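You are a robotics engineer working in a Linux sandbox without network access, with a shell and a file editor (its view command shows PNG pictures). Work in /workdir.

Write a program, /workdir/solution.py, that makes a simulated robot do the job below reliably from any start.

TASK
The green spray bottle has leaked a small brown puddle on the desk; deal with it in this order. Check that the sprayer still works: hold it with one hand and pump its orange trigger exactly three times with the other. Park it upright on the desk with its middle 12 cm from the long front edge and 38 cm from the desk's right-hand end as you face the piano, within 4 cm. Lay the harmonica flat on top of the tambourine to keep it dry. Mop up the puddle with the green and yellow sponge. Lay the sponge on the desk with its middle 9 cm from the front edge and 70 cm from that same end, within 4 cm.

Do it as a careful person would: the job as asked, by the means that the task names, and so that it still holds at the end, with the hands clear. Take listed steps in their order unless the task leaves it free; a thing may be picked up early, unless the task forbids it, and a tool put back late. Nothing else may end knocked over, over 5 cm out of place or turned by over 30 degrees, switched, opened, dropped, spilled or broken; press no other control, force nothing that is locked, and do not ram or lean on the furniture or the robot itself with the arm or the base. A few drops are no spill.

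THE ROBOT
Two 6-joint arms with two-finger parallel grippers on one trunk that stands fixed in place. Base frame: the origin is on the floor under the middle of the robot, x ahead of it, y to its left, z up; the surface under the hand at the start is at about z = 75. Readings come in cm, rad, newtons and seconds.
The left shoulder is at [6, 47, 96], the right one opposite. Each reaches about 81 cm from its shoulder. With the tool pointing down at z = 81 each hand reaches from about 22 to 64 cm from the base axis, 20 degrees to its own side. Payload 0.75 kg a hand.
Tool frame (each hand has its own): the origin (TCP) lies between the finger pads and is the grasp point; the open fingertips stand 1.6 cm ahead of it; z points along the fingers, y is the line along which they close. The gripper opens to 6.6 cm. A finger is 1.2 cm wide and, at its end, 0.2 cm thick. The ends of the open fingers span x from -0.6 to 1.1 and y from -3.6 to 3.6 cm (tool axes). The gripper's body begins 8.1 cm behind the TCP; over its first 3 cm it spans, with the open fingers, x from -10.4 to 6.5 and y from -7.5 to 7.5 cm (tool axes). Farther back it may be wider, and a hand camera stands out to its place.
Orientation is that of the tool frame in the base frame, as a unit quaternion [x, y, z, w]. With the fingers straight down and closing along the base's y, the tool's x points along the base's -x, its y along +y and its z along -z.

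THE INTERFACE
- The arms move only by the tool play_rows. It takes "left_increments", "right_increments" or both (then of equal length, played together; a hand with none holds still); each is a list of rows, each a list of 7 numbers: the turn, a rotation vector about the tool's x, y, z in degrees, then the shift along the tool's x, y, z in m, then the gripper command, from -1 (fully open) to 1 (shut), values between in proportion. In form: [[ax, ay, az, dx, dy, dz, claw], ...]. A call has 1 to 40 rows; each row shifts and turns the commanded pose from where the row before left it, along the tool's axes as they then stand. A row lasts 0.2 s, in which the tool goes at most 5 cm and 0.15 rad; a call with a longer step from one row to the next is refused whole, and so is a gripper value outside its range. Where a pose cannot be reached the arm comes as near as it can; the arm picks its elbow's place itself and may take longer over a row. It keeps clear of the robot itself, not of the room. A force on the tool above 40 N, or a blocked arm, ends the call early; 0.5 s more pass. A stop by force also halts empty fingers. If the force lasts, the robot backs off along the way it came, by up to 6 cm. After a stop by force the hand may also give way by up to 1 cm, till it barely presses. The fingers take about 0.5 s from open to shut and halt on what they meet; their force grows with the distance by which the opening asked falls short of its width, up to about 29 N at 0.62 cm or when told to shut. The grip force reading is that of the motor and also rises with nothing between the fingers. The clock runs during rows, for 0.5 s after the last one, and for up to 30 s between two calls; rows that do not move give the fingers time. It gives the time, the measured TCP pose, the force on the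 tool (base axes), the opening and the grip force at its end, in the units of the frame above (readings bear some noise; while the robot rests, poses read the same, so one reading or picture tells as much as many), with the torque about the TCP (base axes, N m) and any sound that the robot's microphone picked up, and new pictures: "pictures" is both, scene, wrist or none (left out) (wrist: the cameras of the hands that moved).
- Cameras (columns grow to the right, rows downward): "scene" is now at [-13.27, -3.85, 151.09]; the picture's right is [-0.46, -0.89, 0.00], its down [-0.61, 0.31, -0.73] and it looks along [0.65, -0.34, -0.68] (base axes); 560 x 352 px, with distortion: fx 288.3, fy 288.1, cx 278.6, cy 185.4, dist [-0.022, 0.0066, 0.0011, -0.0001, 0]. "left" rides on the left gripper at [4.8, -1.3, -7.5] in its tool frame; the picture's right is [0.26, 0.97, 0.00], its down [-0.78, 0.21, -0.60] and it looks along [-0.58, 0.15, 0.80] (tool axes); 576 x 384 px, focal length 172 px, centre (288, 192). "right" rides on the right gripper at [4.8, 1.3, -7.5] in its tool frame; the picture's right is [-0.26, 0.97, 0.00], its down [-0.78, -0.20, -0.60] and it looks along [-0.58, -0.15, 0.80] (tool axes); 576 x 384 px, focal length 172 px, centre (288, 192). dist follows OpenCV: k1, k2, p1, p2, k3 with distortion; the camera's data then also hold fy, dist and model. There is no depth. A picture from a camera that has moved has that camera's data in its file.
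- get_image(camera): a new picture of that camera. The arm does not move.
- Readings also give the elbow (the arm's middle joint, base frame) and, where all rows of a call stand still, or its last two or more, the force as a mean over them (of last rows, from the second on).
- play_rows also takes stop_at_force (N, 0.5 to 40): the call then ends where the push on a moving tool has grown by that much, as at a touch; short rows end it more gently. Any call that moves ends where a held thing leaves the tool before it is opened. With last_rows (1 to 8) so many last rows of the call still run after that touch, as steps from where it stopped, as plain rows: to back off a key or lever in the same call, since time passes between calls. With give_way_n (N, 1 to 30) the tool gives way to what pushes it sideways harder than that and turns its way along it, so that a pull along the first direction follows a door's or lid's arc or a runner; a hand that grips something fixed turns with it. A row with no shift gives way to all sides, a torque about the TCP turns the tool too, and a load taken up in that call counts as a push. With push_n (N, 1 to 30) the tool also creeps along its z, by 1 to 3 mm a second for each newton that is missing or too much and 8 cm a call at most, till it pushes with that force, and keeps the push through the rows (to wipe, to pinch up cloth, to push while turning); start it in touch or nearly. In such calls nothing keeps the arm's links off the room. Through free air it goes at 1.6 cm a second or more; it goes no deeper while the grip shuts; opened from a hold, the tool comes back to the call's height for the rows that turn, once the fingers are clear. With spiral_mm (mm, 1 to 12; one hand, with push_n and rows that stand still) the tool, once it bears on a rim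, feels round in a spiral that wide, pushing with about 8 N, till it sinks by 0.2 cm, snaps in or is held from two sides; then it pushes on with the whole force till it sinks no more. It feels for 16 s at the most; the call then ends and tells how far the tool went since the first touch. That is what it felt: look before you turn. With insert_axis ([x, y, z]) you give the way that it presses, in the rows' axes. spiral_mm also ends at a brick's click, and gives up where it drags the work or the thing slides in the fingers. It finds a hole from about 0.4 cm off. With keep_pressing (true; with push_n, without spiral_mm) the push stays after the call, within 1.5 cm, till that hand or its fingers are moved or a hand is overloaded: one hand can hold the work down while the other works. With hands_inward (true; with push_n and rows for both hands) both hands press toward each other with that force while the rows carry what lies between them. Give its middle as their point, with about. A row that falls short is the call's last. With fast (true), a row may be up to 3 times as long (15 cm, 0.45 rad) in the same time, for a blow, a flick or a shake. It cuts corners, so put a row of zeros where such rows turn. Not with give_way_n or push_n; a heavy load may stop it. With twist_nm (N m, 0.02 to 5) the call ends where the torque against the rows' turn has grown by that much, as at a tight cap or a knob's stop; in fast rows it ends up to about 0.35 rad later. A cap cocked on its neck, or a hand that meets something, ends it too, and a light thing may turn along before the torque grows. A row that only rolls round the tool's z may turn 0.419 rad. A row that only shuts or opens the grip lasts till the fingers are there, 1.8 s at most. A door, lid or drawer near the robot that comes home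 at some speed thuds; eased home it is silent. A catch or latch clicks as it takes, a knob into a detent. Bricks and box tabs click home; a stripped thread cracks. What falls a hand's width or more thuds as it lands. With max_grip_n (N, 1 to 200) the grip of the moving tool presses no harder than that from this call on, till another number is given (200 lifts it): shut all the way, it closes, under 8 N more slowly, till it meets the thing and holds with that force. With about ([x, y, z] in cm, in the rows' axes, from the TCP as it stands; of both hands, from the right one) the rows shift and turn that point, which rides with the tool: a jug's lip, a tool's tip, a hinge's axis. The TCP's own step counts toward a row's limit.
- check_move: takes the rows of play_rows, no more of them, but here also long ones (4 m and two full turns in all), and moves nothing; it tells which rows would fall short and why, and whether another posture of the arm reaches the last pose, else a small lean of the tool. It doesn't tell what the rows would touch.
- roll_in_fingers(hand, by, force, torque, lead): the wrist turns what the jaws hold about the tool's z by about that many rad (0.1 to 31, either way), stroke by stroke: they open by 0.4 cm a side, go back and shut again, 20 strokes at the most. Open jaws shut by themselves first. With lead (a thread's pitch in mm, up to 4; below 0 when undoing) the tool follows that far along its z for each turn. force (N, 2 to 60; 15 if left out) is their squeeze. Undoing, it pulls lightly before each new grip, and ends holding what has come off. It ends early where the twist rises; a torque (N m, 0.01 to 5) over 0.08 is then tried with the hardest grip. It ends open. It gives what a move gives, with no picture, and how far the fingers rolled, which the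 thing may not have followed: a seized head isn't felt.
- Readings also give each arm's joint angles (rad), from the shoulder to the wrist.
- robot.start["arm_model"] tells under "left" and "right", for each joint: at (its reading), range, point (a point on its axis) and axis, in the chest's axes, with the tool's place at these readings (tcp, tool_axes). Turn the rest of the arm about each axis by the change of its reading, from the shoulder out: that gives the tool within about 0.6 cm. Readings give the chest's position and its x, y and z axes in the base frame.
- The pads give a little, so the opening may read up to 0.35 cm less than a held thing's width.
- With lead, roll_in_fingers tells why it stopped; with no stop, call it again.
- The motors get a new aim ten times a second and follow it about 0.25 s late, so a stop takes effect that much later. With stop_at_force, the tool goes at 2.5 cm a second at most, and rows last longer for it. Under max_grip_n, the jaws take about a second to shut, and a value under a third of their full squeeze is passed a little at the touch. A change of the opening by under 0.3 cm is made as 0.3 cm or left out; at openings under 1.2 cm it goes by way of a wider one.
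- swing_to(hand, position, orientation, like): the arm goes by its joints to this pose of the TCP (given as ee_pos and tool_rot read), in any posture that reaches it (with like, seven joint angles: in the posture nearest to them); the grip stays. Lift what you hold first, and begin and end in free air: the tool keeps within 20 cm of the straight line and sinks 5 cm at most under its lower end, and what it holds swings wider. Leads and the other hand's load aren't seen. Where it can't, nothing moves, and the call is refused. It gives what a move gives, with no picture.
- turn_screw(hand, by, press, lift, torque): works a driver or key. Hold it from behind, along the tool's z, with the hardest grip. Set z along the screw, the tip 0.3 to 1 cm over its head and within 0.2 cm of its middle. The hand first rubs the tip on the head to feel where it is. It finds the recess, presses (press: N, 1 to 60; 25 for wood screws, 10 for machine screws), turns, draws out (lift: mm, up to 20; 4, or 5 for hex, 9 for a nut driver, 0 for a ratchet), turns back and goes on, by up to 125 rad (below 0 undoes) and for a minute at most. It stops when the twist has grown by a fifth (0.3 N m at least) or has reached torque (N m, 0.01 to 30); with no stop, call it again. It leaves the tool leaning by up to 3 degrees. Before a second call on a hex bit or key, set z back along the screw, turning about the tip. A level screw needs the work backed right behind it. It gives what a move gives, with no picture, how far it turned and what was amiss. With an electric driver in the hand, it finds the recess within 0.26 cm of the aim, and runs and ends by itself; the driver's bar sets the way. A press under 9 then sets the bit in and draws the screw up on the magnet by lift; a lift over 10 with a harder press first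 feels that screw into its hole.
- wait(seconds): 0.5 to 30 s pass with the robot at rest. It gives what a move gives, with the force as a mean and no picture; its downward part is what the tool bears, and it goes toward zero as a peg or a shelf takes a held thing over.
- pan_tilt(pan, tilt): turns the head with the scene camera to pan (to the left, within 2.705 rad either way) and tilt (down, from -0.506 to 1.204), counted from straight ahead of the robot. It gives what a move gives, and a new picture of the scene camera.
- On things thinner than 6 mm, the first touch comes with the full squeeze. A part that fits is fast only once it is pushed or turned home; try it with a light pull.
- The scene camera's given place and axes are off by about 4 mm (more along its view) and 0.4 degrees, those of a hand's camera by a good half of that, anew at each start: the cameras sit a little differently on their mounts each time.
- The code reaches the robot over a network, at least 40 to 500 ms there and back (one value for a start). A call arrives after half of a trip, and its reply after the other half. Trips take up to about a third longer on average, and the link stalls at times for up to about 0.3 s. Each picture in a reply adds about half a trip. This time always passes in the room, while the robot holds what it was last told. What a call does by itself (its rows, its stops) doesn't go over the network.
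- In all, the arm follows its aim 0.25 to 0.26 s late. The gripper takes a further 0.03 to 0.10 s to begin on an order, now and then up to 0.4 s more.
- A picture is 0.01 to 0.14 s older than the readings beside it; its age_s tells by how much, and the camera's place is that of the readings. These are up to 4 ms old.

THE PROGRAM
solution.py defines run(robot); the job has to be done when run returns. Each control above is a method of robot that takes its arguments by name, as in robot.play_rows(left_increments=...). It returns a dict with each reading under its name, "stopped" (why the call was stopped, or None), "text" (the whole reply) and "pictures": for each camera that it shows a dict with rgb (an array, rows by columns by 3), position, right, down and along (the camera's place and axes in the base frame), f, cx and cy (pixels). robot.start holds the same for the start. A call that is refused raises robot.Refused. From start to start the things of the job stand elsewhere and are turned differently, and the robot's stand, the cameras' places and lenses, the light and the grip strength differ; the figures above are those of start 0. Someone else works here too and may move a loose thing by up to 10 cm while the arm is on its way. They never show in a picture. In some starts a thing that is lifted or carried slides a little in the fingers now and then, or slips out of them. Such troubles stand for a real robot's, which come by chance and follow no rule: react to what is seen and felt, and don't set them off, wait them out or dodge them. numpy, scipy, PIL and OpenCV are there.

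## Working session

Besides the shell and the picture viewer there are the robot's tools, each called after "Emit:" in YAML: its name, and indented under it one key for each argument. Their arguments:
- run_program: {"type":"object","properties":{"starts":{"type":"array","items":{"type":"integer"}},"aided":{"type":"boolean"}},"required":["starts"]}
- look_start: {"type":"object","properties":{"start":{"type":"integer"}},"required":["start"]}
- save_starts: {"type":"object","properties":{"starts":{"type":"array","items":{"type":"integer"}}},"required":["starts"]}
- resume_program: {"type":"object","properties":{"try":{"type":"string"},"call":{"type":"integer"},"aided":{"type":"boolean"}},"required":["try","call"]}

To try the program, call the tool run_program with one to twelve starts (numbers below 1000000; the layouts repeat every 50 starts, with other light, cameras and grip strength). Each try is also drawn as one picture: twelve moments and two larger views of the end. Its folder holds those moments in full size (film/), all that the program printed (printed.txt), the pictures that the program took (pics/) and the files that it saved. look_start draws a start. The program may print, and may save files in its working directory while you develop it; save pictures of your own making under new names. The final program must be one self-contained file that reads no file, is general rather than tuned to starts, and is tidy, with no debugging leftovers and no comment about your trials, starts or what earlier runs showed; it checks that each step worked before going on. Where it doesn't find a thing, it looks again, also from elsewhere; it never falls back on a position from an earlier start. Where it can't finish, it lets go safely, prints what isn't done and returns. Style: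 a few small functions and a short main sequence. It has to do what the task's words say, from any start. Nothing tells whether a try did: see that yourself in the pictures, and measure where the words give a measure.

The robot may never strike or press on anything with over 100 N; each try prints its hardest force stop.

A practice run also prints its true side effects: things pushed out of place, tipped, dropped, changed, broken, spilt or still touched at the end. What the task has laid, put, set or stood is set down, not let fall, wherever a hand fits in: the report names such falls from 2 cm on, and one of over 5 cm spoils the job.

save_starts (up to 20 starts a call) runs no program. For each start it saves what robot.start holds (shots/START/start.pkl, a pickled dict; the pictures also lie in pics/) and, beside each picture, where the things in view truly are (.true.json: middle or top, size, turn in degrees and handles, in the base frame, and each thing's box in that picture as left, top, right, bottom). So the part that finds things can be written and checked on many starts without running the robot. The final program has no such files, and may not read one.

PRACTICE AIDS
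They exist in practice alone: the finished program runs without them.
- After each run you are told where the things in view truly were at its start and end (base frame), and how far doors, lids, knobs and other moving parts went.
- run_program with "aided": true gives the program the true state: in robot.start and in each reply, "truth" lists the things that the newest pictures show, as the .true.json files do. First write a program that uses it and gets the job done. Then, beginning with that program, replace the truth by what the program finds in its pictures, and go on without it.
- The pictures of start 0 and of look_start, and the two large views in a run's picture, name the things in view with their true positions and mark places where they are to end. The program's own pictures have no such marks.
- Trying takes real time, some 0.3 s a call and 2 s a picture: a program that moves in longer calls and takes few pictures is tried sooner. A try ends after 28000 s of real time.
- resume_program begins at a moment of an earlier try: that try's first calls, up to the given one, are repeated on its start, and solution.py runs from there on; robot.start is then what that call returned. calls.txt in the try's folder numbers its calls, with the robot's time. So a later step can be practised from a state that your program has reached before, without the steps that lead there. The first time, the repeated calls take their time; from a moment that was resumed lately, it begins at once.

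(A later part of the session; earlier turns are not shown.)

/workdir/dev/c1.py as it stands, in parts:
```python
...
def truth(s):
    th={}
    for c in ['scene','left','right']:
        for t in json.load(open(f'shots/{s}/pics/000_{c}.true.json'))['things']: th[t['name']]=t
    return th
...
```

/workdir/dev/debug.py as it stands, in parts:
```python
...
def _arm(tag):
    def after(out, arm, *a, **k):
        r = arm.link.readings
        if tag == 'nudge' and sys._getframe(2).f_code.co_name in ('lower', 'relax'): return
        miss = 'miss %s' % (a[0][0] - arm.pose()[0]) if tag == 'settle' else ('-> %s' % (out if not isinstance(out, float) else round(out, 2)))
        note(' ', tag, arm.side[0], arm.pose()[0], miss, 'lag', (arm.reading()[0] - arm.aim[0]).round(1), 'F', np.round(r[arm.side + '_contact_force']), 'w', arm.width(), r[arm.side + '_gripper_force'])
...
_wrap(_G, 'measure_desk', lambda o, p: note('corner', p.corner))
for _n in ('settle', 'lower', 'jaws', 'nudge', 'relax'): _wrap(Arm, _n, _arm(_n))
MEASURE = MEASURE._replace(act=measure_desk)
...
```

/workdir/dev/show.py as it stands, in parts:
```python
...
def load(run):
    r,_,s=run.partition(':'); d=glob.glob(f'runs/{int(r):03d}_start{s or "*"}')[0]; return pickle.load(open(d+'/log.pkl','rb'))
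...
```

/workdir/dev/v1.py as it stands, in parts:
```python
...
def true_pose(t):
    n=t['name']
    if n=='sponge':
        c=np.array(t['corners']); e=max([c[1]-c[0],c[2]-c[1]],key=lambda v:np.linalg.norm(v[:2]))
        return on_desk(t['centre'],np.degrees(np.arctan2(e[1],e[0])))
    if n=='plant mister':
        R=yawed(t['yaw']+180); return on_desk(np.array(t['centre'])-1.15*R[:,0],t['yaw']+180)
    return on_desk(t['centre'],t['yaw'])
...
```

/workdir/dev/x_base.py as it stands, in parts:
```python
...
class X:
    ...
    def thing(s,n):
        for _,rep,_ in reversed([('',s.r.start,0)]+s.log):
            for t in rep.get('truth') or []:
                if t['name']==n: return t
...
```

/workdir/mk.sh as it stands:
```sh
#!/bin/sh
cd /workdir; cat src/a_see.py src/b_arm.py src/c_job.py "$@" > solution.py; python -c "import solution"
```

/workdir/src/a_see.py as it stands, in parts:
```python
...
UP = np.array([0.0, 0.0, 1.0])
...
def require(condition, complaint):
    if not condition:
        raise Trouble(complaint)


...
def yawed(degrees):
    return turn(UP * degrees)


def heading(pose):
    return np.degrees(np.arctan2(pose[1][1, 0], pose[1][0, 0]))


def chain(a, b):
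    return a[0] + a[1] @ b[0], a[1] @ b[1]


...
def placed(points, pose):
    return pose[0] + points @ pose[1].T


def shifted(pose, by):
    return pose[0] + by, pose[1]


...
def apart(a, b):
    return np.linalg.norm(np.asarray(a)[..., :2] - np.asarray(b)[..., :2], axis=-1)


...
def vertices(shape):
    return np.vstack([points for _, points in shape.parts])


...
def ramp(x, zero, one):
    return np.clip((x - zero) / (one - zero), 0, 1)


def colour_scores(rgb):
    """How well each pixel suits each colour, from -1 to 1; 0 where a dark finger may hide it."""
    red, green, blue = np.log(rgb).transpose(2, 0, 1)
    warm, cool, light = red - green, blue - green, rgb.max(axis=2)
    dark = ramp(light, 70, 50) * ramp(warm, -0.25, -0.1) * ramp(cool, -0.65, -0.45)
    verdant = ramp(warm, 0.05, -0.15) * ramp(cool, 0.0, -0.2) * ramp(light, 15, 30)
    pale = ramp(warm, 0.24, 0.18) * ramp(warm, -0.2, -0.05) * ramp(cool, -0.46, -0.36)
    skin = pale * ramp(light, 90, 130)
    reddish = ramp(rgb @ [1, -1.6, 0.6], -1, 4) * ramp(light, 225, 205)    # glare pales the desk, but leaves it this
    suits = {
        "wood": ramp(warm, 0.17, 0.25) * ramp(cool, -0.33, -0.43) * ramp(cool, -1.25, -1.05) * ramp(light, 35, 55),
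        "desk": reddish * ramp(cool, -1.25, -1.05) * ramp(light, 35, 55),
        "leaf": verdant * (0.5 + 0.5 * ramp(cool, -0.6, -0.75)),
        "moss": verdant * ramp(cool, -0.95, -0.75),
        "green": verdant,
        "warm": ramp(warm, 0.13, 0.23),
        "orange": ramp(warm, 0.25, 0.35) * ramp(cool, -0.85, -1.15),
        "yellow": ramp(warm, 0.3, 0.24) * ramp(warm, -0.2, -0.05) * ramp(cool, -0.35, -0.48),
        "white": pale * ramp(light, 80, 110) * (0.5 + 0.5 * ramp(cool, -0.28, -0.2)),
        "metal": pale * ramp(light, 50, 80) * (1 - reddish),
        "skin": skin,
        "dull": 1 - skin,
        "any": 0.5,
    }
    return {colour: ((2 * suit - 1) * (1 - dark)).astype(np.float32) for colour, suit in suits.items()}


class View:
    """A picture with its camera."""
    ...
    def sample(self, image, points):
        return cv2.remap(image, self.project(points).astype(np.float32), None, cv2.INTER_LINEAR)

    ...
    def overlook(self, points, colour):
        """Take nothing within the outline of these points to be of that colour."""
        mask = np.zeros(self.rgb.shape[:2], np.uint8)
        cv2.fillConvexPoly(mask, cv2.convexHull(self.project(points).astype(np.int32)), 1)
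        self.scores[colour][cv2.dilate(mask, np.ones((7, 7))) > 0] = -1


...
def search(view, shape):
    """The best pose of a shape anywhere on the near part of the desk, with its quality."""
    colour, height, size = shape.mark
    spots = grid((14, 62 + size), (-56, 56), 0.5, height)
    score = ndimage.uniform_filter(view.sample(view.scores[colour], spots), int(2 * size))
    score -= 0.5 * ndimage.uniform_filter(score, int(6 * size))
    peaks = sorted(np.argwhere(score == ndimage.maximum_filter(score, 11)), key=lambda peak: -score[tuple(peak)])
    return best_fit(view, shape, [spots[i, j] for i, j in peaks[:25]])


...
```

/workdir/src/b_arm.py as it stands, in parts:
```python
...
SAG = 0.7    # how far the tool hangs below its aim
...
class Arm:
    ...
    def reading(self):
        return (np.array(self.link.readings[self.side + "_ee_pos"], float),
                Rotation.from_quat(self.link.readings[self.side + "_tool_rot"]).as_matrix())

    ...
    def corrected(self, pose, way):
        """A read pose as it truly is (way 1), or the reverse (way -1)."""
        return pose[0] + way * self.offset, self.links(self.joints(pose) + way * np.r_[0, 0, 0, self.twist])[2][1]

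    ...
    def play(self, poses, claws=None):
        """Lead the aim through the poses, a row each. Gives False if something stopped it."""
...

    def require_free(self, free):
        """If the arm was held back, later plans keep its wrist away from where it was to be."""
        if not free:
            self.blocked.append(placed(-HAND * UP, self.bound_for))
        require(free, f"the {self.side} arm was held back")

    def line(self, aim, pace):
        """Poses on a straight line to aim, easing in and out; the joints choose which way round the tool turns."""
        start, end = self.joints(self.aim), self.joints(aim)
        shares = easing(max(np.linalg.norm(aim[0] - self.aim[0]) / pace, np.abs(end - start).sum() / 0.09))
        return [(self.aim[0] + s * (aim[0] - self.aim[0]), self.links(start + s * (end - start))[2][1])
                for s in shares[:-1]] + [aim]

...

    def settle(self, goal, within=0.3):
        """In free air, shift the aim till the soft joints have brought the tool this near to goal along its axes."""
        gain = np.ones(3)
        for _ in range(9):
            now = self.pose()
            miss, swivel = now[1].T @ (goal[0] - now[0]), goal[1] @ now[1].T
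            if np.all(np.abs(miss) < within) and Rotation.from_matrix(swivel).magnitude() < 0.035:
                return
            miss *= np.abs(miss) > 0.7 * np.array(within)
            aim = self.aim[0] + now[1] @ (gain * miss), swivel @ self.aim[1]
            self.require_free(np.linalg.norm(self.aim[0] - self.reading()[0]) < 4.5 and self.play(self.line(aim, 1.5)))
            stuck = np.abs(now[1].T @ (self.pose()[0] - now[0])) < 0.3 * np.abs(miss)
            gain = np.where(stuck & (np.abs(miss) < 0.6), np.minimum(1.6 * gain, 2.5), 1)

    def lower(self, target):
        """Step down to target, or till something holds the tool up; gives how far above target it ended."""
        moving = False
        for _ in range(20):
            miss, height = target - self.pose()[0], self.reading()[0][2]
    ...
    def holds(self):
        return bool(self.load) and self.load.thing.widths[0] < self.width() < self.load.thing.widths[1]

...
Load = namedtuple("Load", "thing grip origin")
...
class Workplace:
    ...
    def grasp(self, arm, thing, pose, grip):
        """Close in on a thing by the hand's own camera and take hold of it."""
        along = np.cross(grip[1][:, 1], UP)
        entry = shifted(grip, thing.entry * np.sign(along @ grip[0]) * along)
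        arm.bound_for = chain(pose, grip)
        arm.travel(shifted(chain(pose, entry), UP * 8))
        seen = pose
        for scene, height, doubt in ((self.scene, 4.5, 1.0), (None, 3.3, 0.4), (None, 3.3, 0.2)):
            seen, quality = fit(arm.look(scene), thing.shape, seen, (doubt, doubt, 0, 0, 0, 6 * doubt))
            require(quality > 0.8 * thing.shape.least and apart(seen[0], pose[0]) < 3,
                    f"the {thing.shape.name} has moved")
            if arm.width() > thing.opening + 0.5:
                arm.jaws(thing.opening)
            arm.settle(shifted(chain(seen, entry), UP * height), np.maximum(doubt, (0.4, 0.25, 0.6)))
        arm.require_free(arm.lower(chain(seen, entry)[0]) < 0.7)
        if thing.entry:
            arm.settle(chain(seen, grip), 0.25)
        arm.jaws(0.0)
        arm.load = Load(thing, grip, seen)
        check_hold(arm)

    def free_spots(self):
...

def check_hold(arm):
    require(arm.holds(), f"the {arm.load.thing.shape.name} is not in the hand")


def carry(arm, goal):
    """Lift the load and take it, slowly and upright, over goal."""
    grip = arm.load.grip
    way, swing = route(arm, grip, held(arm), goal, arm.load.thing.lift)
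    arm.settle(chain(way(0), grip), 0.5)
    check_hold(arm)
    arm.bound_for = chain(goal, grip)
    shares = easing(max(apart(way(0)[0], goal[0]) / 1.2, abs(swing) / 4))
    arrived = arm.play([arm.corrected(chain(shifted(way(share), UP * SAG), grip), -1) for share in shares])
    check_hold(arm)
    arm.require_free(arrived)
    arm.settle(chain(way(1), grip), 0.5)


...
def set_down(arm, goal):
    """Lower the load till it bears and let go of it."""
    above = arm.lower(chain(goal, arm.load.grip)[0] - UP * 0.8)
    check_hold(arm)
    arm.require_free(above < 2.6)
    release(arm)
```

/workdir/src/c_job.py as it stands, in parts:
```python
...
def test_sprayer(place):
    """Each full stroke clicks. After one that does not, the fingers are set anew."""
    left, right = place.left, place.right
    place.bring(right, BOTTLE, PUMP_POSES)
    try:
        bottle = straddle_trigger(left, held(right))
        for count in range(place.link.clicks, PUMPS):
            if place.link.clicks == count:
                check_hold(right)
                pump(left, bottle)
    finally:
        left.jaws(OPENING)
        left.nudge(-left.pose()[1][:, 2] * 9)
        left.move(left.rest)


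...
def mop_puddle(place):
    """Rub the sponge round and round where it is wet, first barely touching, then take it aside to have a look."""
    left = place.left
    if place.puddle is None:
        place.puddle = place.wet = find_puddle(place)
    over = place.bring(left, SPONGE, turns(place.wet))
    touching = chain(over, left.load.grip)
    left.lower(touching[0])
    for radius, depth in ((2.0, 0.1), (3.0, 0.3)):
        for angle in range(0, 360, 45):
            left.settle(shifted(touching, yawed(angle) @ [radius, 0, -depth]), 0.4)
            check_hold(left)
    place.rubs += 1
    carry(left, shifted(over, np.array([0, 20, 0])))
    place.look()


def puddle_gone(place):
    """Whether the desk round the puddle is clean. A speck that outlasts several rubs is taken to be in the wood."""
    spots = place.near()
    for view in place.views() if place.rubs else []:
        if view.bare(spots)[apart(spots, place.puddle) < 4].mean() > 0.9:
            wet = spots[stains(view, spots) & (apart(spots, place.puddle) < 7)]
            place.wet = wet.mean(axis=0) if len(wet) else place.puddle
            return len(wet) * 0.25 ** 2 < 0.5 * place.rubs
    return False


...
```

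View /workdir/tmp/b.png

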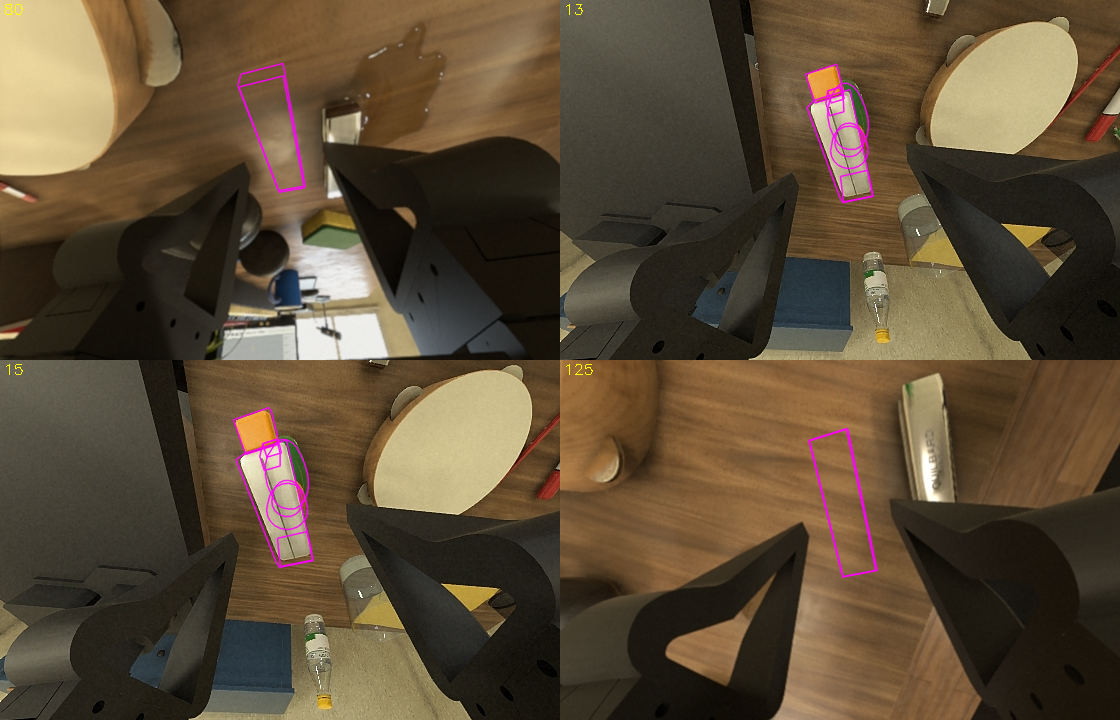

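```bash
cd /workdir && cat > dev/ed.py <<'EOF'
def edit(name, *pairs):
    p='/workdir/src/'+name; s=open(p).read()
    for old,new in pairs:
        assert s.count(old)==1,(s.count(old),old); s=s.replace(old,new)
    open(p,'w').write(s)
EOF
python - <<'EOF'
import sys; sys.path.insert(0,'dev')
from ed import edit
edit('a_see.py',
('ramp(cool, -0.28, -0.2))','ramp(cool, -0.31, -0.22))'),
('''    score -= 0.5 * ndimage.uniform_filter(score, int(6 * size))
''','''    score -= 0.5 * ndimage.uniform_filter(score, int(6 * size))
    score -= 9 * ndimage.maximum_filter(view.sample(view.rgb[..., 0], spots) == 0, 25)    # at the picture's border
'''))
edit('b_arm.py',
('''    def require_free(self, free):
        """If the arm was held back, later plans keep its wrist away from where it was to be."""
        if not free:
''','''    def check(self, free=True):
        """The load must still be held and the arm free; if it was held back, later plans avoid where it was to go."""
        if self.load:
            require(self.holds(), f"the {self.load.thing.shape.name} is not in the hand")
        if not free:
'''),
('''    def settle(self, goal, within=0.3):
        """In free air, shift the aim till the soft joints have brought the tool this near to goal along its axes."""
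''','''    def approach(self, goal, within):
        """Shift the aim till the soft joints have brought the tool this near to goal; gives False if it is held back."""
'''),
('''                return
            miss *=''','''                break
            miss *='''),
('''            self.require_free(np.linalg.norm(self.aim[0] - self.reading()[0]) < 4.5 and self.play(self.line(aim, 1.5)))
''','''            if np.linalg.norm(self.aim[0] - self.reading()[0]) > 4.5 or not self.play(self.line(aim, 1.5)):
                return False
'''),
('''np.minimum(1.6 * gain, 2.5), 1)
''','''np.minimum(1.6 * gain, 2.5), 1)
        return True

    def settle(self, goal, within=0.3):
        self.check(self.approach(goal, within))
'''),
('quality > 0.8 * thing.shape.least and','quality > thing.shape.least - 0.2 and'),
('''        arm.load = Load(thing, grip, seen)
        check_hold(arm)''','''        arm.load = Load(thing, grip, seen)
        arm.check()'''),
('''def check_hold(arm):
    require(arm.holds(), f"the {arm.load.thing.shape.name} is not in the hand")


''',''),
('''    check_hold(arm)
    arm.bound_for''','''    arm.bound_for'''),
('''    arrived = arm.play([arm.corrected(chain(shifted(way(share), UP * SAG), grip), -1) for share in shares])
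    check_hold(arm)
    arm.require_free(arrived)
''','''    arm.check(arm.play([arm.corrected(chain(shifted(way(share), UP * SAG), grip), -1) for share in shares]))
'''),
('''    above = arm.lower(chain(goal, arm.load.grip)[0] - UP * 0.8)
    check_hold(arm)
    arm.require_free(above < 2.6)
''','''    arm.check(arm.lower(chain(goal, arm.load.grip)[0] - UP * 0.8) < 2.6)
'''))
s=open('src/b_arm.py').read().replace('require_free(','check('); open('src/b_arm.py','w').write(s)
edit('c_job.py',
('check_hold(right)','right.check()'),
('''    for radius, depth in ((2.0, 0.1), (3.0, 0.3)):
        for angle in range(0, 360, 45):
            left.settle(shifted(touching, yawed(angle) @ [radius, 0, -depth]), 0.4)
            check_hold(left)
''','''    for radius, depth in ((2.0, 0.1), (3.0, 0.25)):
        for angle in range(0, 360, 45):
            if not left.approach(shifted(touching, yawed(angle) @ [radius, 0, -depth]), 0.4):
                touching = shifted(touching, UP * 0.2)    # it drags too hard
            left.check()
'''),
('(apart(spots, place.puddle) < 7)','(apart(spots, place.puddle) < 5.5)'))
EOF
sed -i "s/for _n in ('settle', 'lower'/for _n in ('approach', 'lower'/; s/if tag == 'settle' else/if tag == 'approach' else/" dev/debug.py
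./mk.sh dev/debug.py; awk 'length>120' src/*.py; cat dev/v1.py | head -60
```

```text
        """Shift the aim till the soft joints have brought the tool this near to goal; gives False if it is held back."""
import sys,pickle,time; sys.path[:0]=['src','dev']
from a_see import *
from viz import montage
from c1 import truth
def views(s,_c={}):
    if not _c: _c.update(pickle.load(open('tmp/views6.pkl','rb')))
    out=[]
    for cam,g,o,a in _c[s]:
        v=View(cam,g); v.origin,v.axes=o,a; out.append(v)
    return out
def corner(s):
    t=truth(s)['desk front strip']['top']; return np.array([t[0]-13.5,t[1]-115])
def true_pose(t):
    n=t['name']
    if n=='sponge':
        c=np.array(t['corners']); e=max([c[1]-c[0],c[2]-c[1]],key=lambda v:np.linalg.norm(v[:2]))
        return on_desk(t['centre'],np.degrees(np.arctan2(e[1],e[0])))
    if n=='plant mister':
        R=yawed(t['yaw']+180); return on_desk(np.array(t['centre'])-1.15*R[:,0],t['yaw']+180)
    return on_desk(t['centre'],t['yaw'])
SH={'plant mister':BOTTLE.shape,'sponge':SPONGE.shape,'harmonica':HARMONICA.shape,'tambourine':TAMBOURINE}
if __name__=='__main__':
  for s in range(1,13):
    v,l,r,_=views(s); th=truth(s); out=f'{s:2d}'; t0=time.time()
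    for n,sh in SH.items():
        p,q=search(v,sh); tp=true_pose(th[n]); m=360 if n[0]=='p' else 180
        if n[0]=='h': out+=' jug %.2f'%best_fit(v,sh,[corner(s)+[34,27.5]])[1]
        if n[0]=='p': v.overlook(placed(vertices(sh),p),'metal')
        out+=' | %s %4.1f %4.1f %3.0f q%.2f'%(n[:2],*(p[0]-tp[0])[:2],0 if sh is TAMBOURINE else (heading(p)-heading(tp)+m/2)%m-m/2,q)
    c=corner(s)
    e=[border(w,grid((8,32),ys,0.25)[::-1],0.2,2)[0]-c[0] for w,ys in ((l,(22,52)),(r,(-50,-28)))]
    n=border(v,grid((25,42),(-90,-40),0.25).transpose(1,0,2)[::-1],0.3,8)[1]-c[1]
    g=grid((c[0]+2,c[0]+32),(c[1]+30,c[1]+100),.25); m=stains(v,g)&(apart(g,p[0])>14); lab,k=ndimage.label(m); sz=np.bincount(lab.ravel())[1:]/16
    print(out,'| e %.1f %.1f n %.1f'%(*e,n),'pud',np.round(g[lab==1+sz.argmax()].mean(0)[:2]-c,1),np.sort(sz)[::-1][:3].round(),'%.0fs'%(time.time()-t0))
```

```bash
cd /workdir && python - <<'EOF'
import sys; sys.path.insert(0,'dev')
from ed import edit
edit('b_arm.py',('''"""Shift the aim till the soft joints have brought the tool this near to goal; gives False if it is held back."""''','''"""Shift the aim till the soft joints have brought the tool this near to goal. Gives False if held back."""'''))
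EOF
./mk.sh dev/debug.py
cat > dev/reg1.py <<'EOF'
import sys,glob,pickle; sys.path[:0]=['dev','src']
import numpy as np, a_see as S, v1
np.set_printoptions(precision=1,suppress=True,linewidth=200)
for d in sorted(sum((glob.glob('runs/%03d_start*'%int(r)) for r in sys.argv[1:]),[])):
    st,log,fits=pickle.load(open(d+'/log.pkl','rb')); s=int(d.split('start')[1])%50
    v=S.View([l[2]['pictures']['scene'] for l in log if 'scene' in (l[2].get('pictures') or {})][0]); th=v1.truth(s); out=d[5:]
    for n,sh in v1.SH.items():
        p,q=S.search(v,sh); tp=v1.true_pose(th[n]); m=360 if n[0]=='p' else 180
        if n[0]=='p': v.overlook(S.placed(S.vertices(sh),p),'metal')
        out+=' | %s %4.1f %4.1f %3.0f q%.2f'%(n[:2],*(p[0]-tp[0])[:2],0 if n[0]=='t' else (S.heading(p)-S.heading(tp)+m/2)%m-m/2,q)
    print(out,flush=True)
EOF
export OMP_NUM_THREADS=1; (python dev/reg1.py 22 23 > tmp/r1.txt & python dev/reg1.py 25 26 > tmp/r2.txt; wait); cat tmp/r1.txt tmp/r2.txt
```

```text
022_start1 | pl -0.2  0.1  -1 q0.56 | sp  0.3  0.3  -0 q0.83 | ha  9.2 -29.8 -31 q0.61 | ta -0.3  0.1   0 q0.92
022_start4 | pl -0.6 -0.5  -0 q0.61 | sp  0.0 -0.3  -1 q0.84 | ha -0.0 -0.6   1 q0.83 | ta -0.7 -0.6   0 q0.87
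022_start5 | pl  0.1  0.1   1 q0.60 | sp  0.4  0.2   1 q0.83 | ha  0.4  0.0   1 q0.85 | ta -0.1  0.1   0 q0.89
022_start6 | pl  0.3  0.2  -7 q0.59 | sp  1.3  0.2   1 q0.81 | ha  1.1 -0.0  -1 q0.83 | ta  0.5 -0.1   0 q0.93
022_start7 | pl -0.9  0.1   1 q0.57 | sp -0.7  0.5   1 q0.83 | ha -0.8  0.5  -0 q0.81 | ta -1.4  0.5   0 q0.81
022_start8 | pl -0.1  0.6   2 q0.57 | sp  0.4  0.1   0 q0.72 | ha  0.2  0.2  -1 q0.86 | ta -0.5  0.4   0 q0.93
023_start10 | pl -1.4  0.3   3 q0.63 | sp -1.0 -0.5  -0 q0.74 | ha -1.0 -0.2   1 q0.78 | ta -1.8  0.2   0 q0.84
023_start11 | pl  0.2 -0.2  -4 q0.58 | sp  0.5 -0.4   2 q0.74 | ha  0.3 -0.6   1 q0.81 | ta -0.3 -0.3   0 q0.94
023_start12 | pl  0.0  0.6   4 q0.49 | sp  0.5  0.3  -1 q0.81 | ha  0.1  0.2   1 q0.87 | ta  0.0  0.6   0 q0.79
023_start13 | pl  0.8  0.5  -3 q0.58 | sp  0.7  0.4  -0 q0.80 | ha  1.1  0.6  -0 q0.81 | ta  0.7  0.7   0 q0.81
023_start14 | pl -0.8  0.2   0 q0.64 | sp -0.7  0.3   1 q0.82 | ha -0.9  0.2   0 q0.84 | ta -1.0  0.8   0 q0.93
023_start15 | pl -0.2 -0.3  -1 q0.62 | sp  0.8 -0.2   0 q0.78 | ha  0.4 -0.5  -1 q0.80 | ta -0.3 -0.5   0 q0.94
023_start16 | pl -0.3 -0.5  -6 q0.51 | sp  0.3 -0.1  -1 q0.85 | ha -0.0 -0.6   1 q0.87 | ta -0.3 -0.6   0 q0.90
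023_start9 | pl  0.1  0.3  -3 q0.60 | sp  0.5  0.4  -0 q0.82 | ha  0.6  0.2  -0 q0.85 | ta  0.2  0.3   0 q0.93
025_start0 | pl -0.4  1.1  -4 q0.63 | sp -0.1  1.3   1 q0.79 | ha -0.2  1.2   1 q0.81 | ta -1.0  1.4   0 q0.83
025_start17 | pl -0.2  0.4   6 q0.38 | sp  0.2  0.6  -0 q0.82 | ha  0.2  0.5  -0 q0.85 | ta -0.2  0.7   0 q0.72
025_start18 | pl -0.6  0.3  -2 q0.56 | sp -0.6 -0.2   0 q0.79 | ha -1.1 -0.3  -1 q0.86 | ta -1.0 -0.6   0 q0.92
025_start19 | pl -0.4  0.4   4 q0.52 | sp -0.4  0.6   1 q0.79 | ha -0.4  0.5  -0 q0.80 | ta -1.1  1.0   0 q0.79
025_start20 | pl -0.7 -0.1   5 q0.36 | sp  0.1 -0.3   0 q0.76 | ha -0.3 -0.3  -0 q0.86 | ta -0.9 -0.1   0 q0.71
025_start21 | pl -0.4 -0.1  -0 q0.59 | sp -0.1  0.3  -1 q0.83 | ha -0.1  0.2  -0 q0.82 | ta -0.8  0.3   0 q0.86
025_start22 | pl  0.1 -0.3   1 q0.52 | sp  0.3 -0.2   1 q0.77 | ha  0.3 -0.3   1 q0.84 | ta  0.0  0.0   0 q0.76
025_start9 | pl  0.1  0.3  -3 q0.60 | sp  0.5  0.4  -0 q0.82 | ha  0.6  0.2  -0 q0.85 | ta  0.2  0.3   0 q0.93
026_start23 | pl  0.0  0.6  -1 q0.58 | sp -0.3  0.8   1 q0.83 | ha -0.1  0.7   0 q0.85 | ta -0.6  0.9   0 q0.93
026_start24 | pl -0.6  0.2   0 q0.54 | sp -0.1  0.4   0 q0.82 | ha -0.5  0.2  -1 q0.83 | ta -1.1  0.2   0 q0.93
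026_start25 | pl  0.3 -0.6   4 q0.46 | sp  0.6 -0.2  -2 q0.84 | ha 12.2 -25.4 -12 q0.63 | ta  0.4 -0.4   0 q0.90
026_start26 | pl -1.0  0.2   0 q0.58 | sp -0.3  0.4  -0 q0.76 | ha -0.5  0.1   1 q0.81 | ta -1.2  0.2   0 q0.93
026_start27 | pl  0.9  0.5   4 q0.39 | sp  1.1  1.0  -0 q0.79 | ha  1.2  0.6  -2 q0.85 | ta  1.1  0.9   0 q0.78
026_start28 | pl -0.5  0.1  -5 q0.42 | sp -0.2 -0.4  -2 q0.74 | ha 11.3 -25.6  -1 q0.61 | ta -0.8 -0.8   0 q0.92
026_start29 | pl -0.5 -0.2  -2 q0.54 | sp  0.1 -0.4   0 q0.79 | ha -0.0 -0.6  -3 q0.80 | ta  0.3 -0.5   0 q0.90
```

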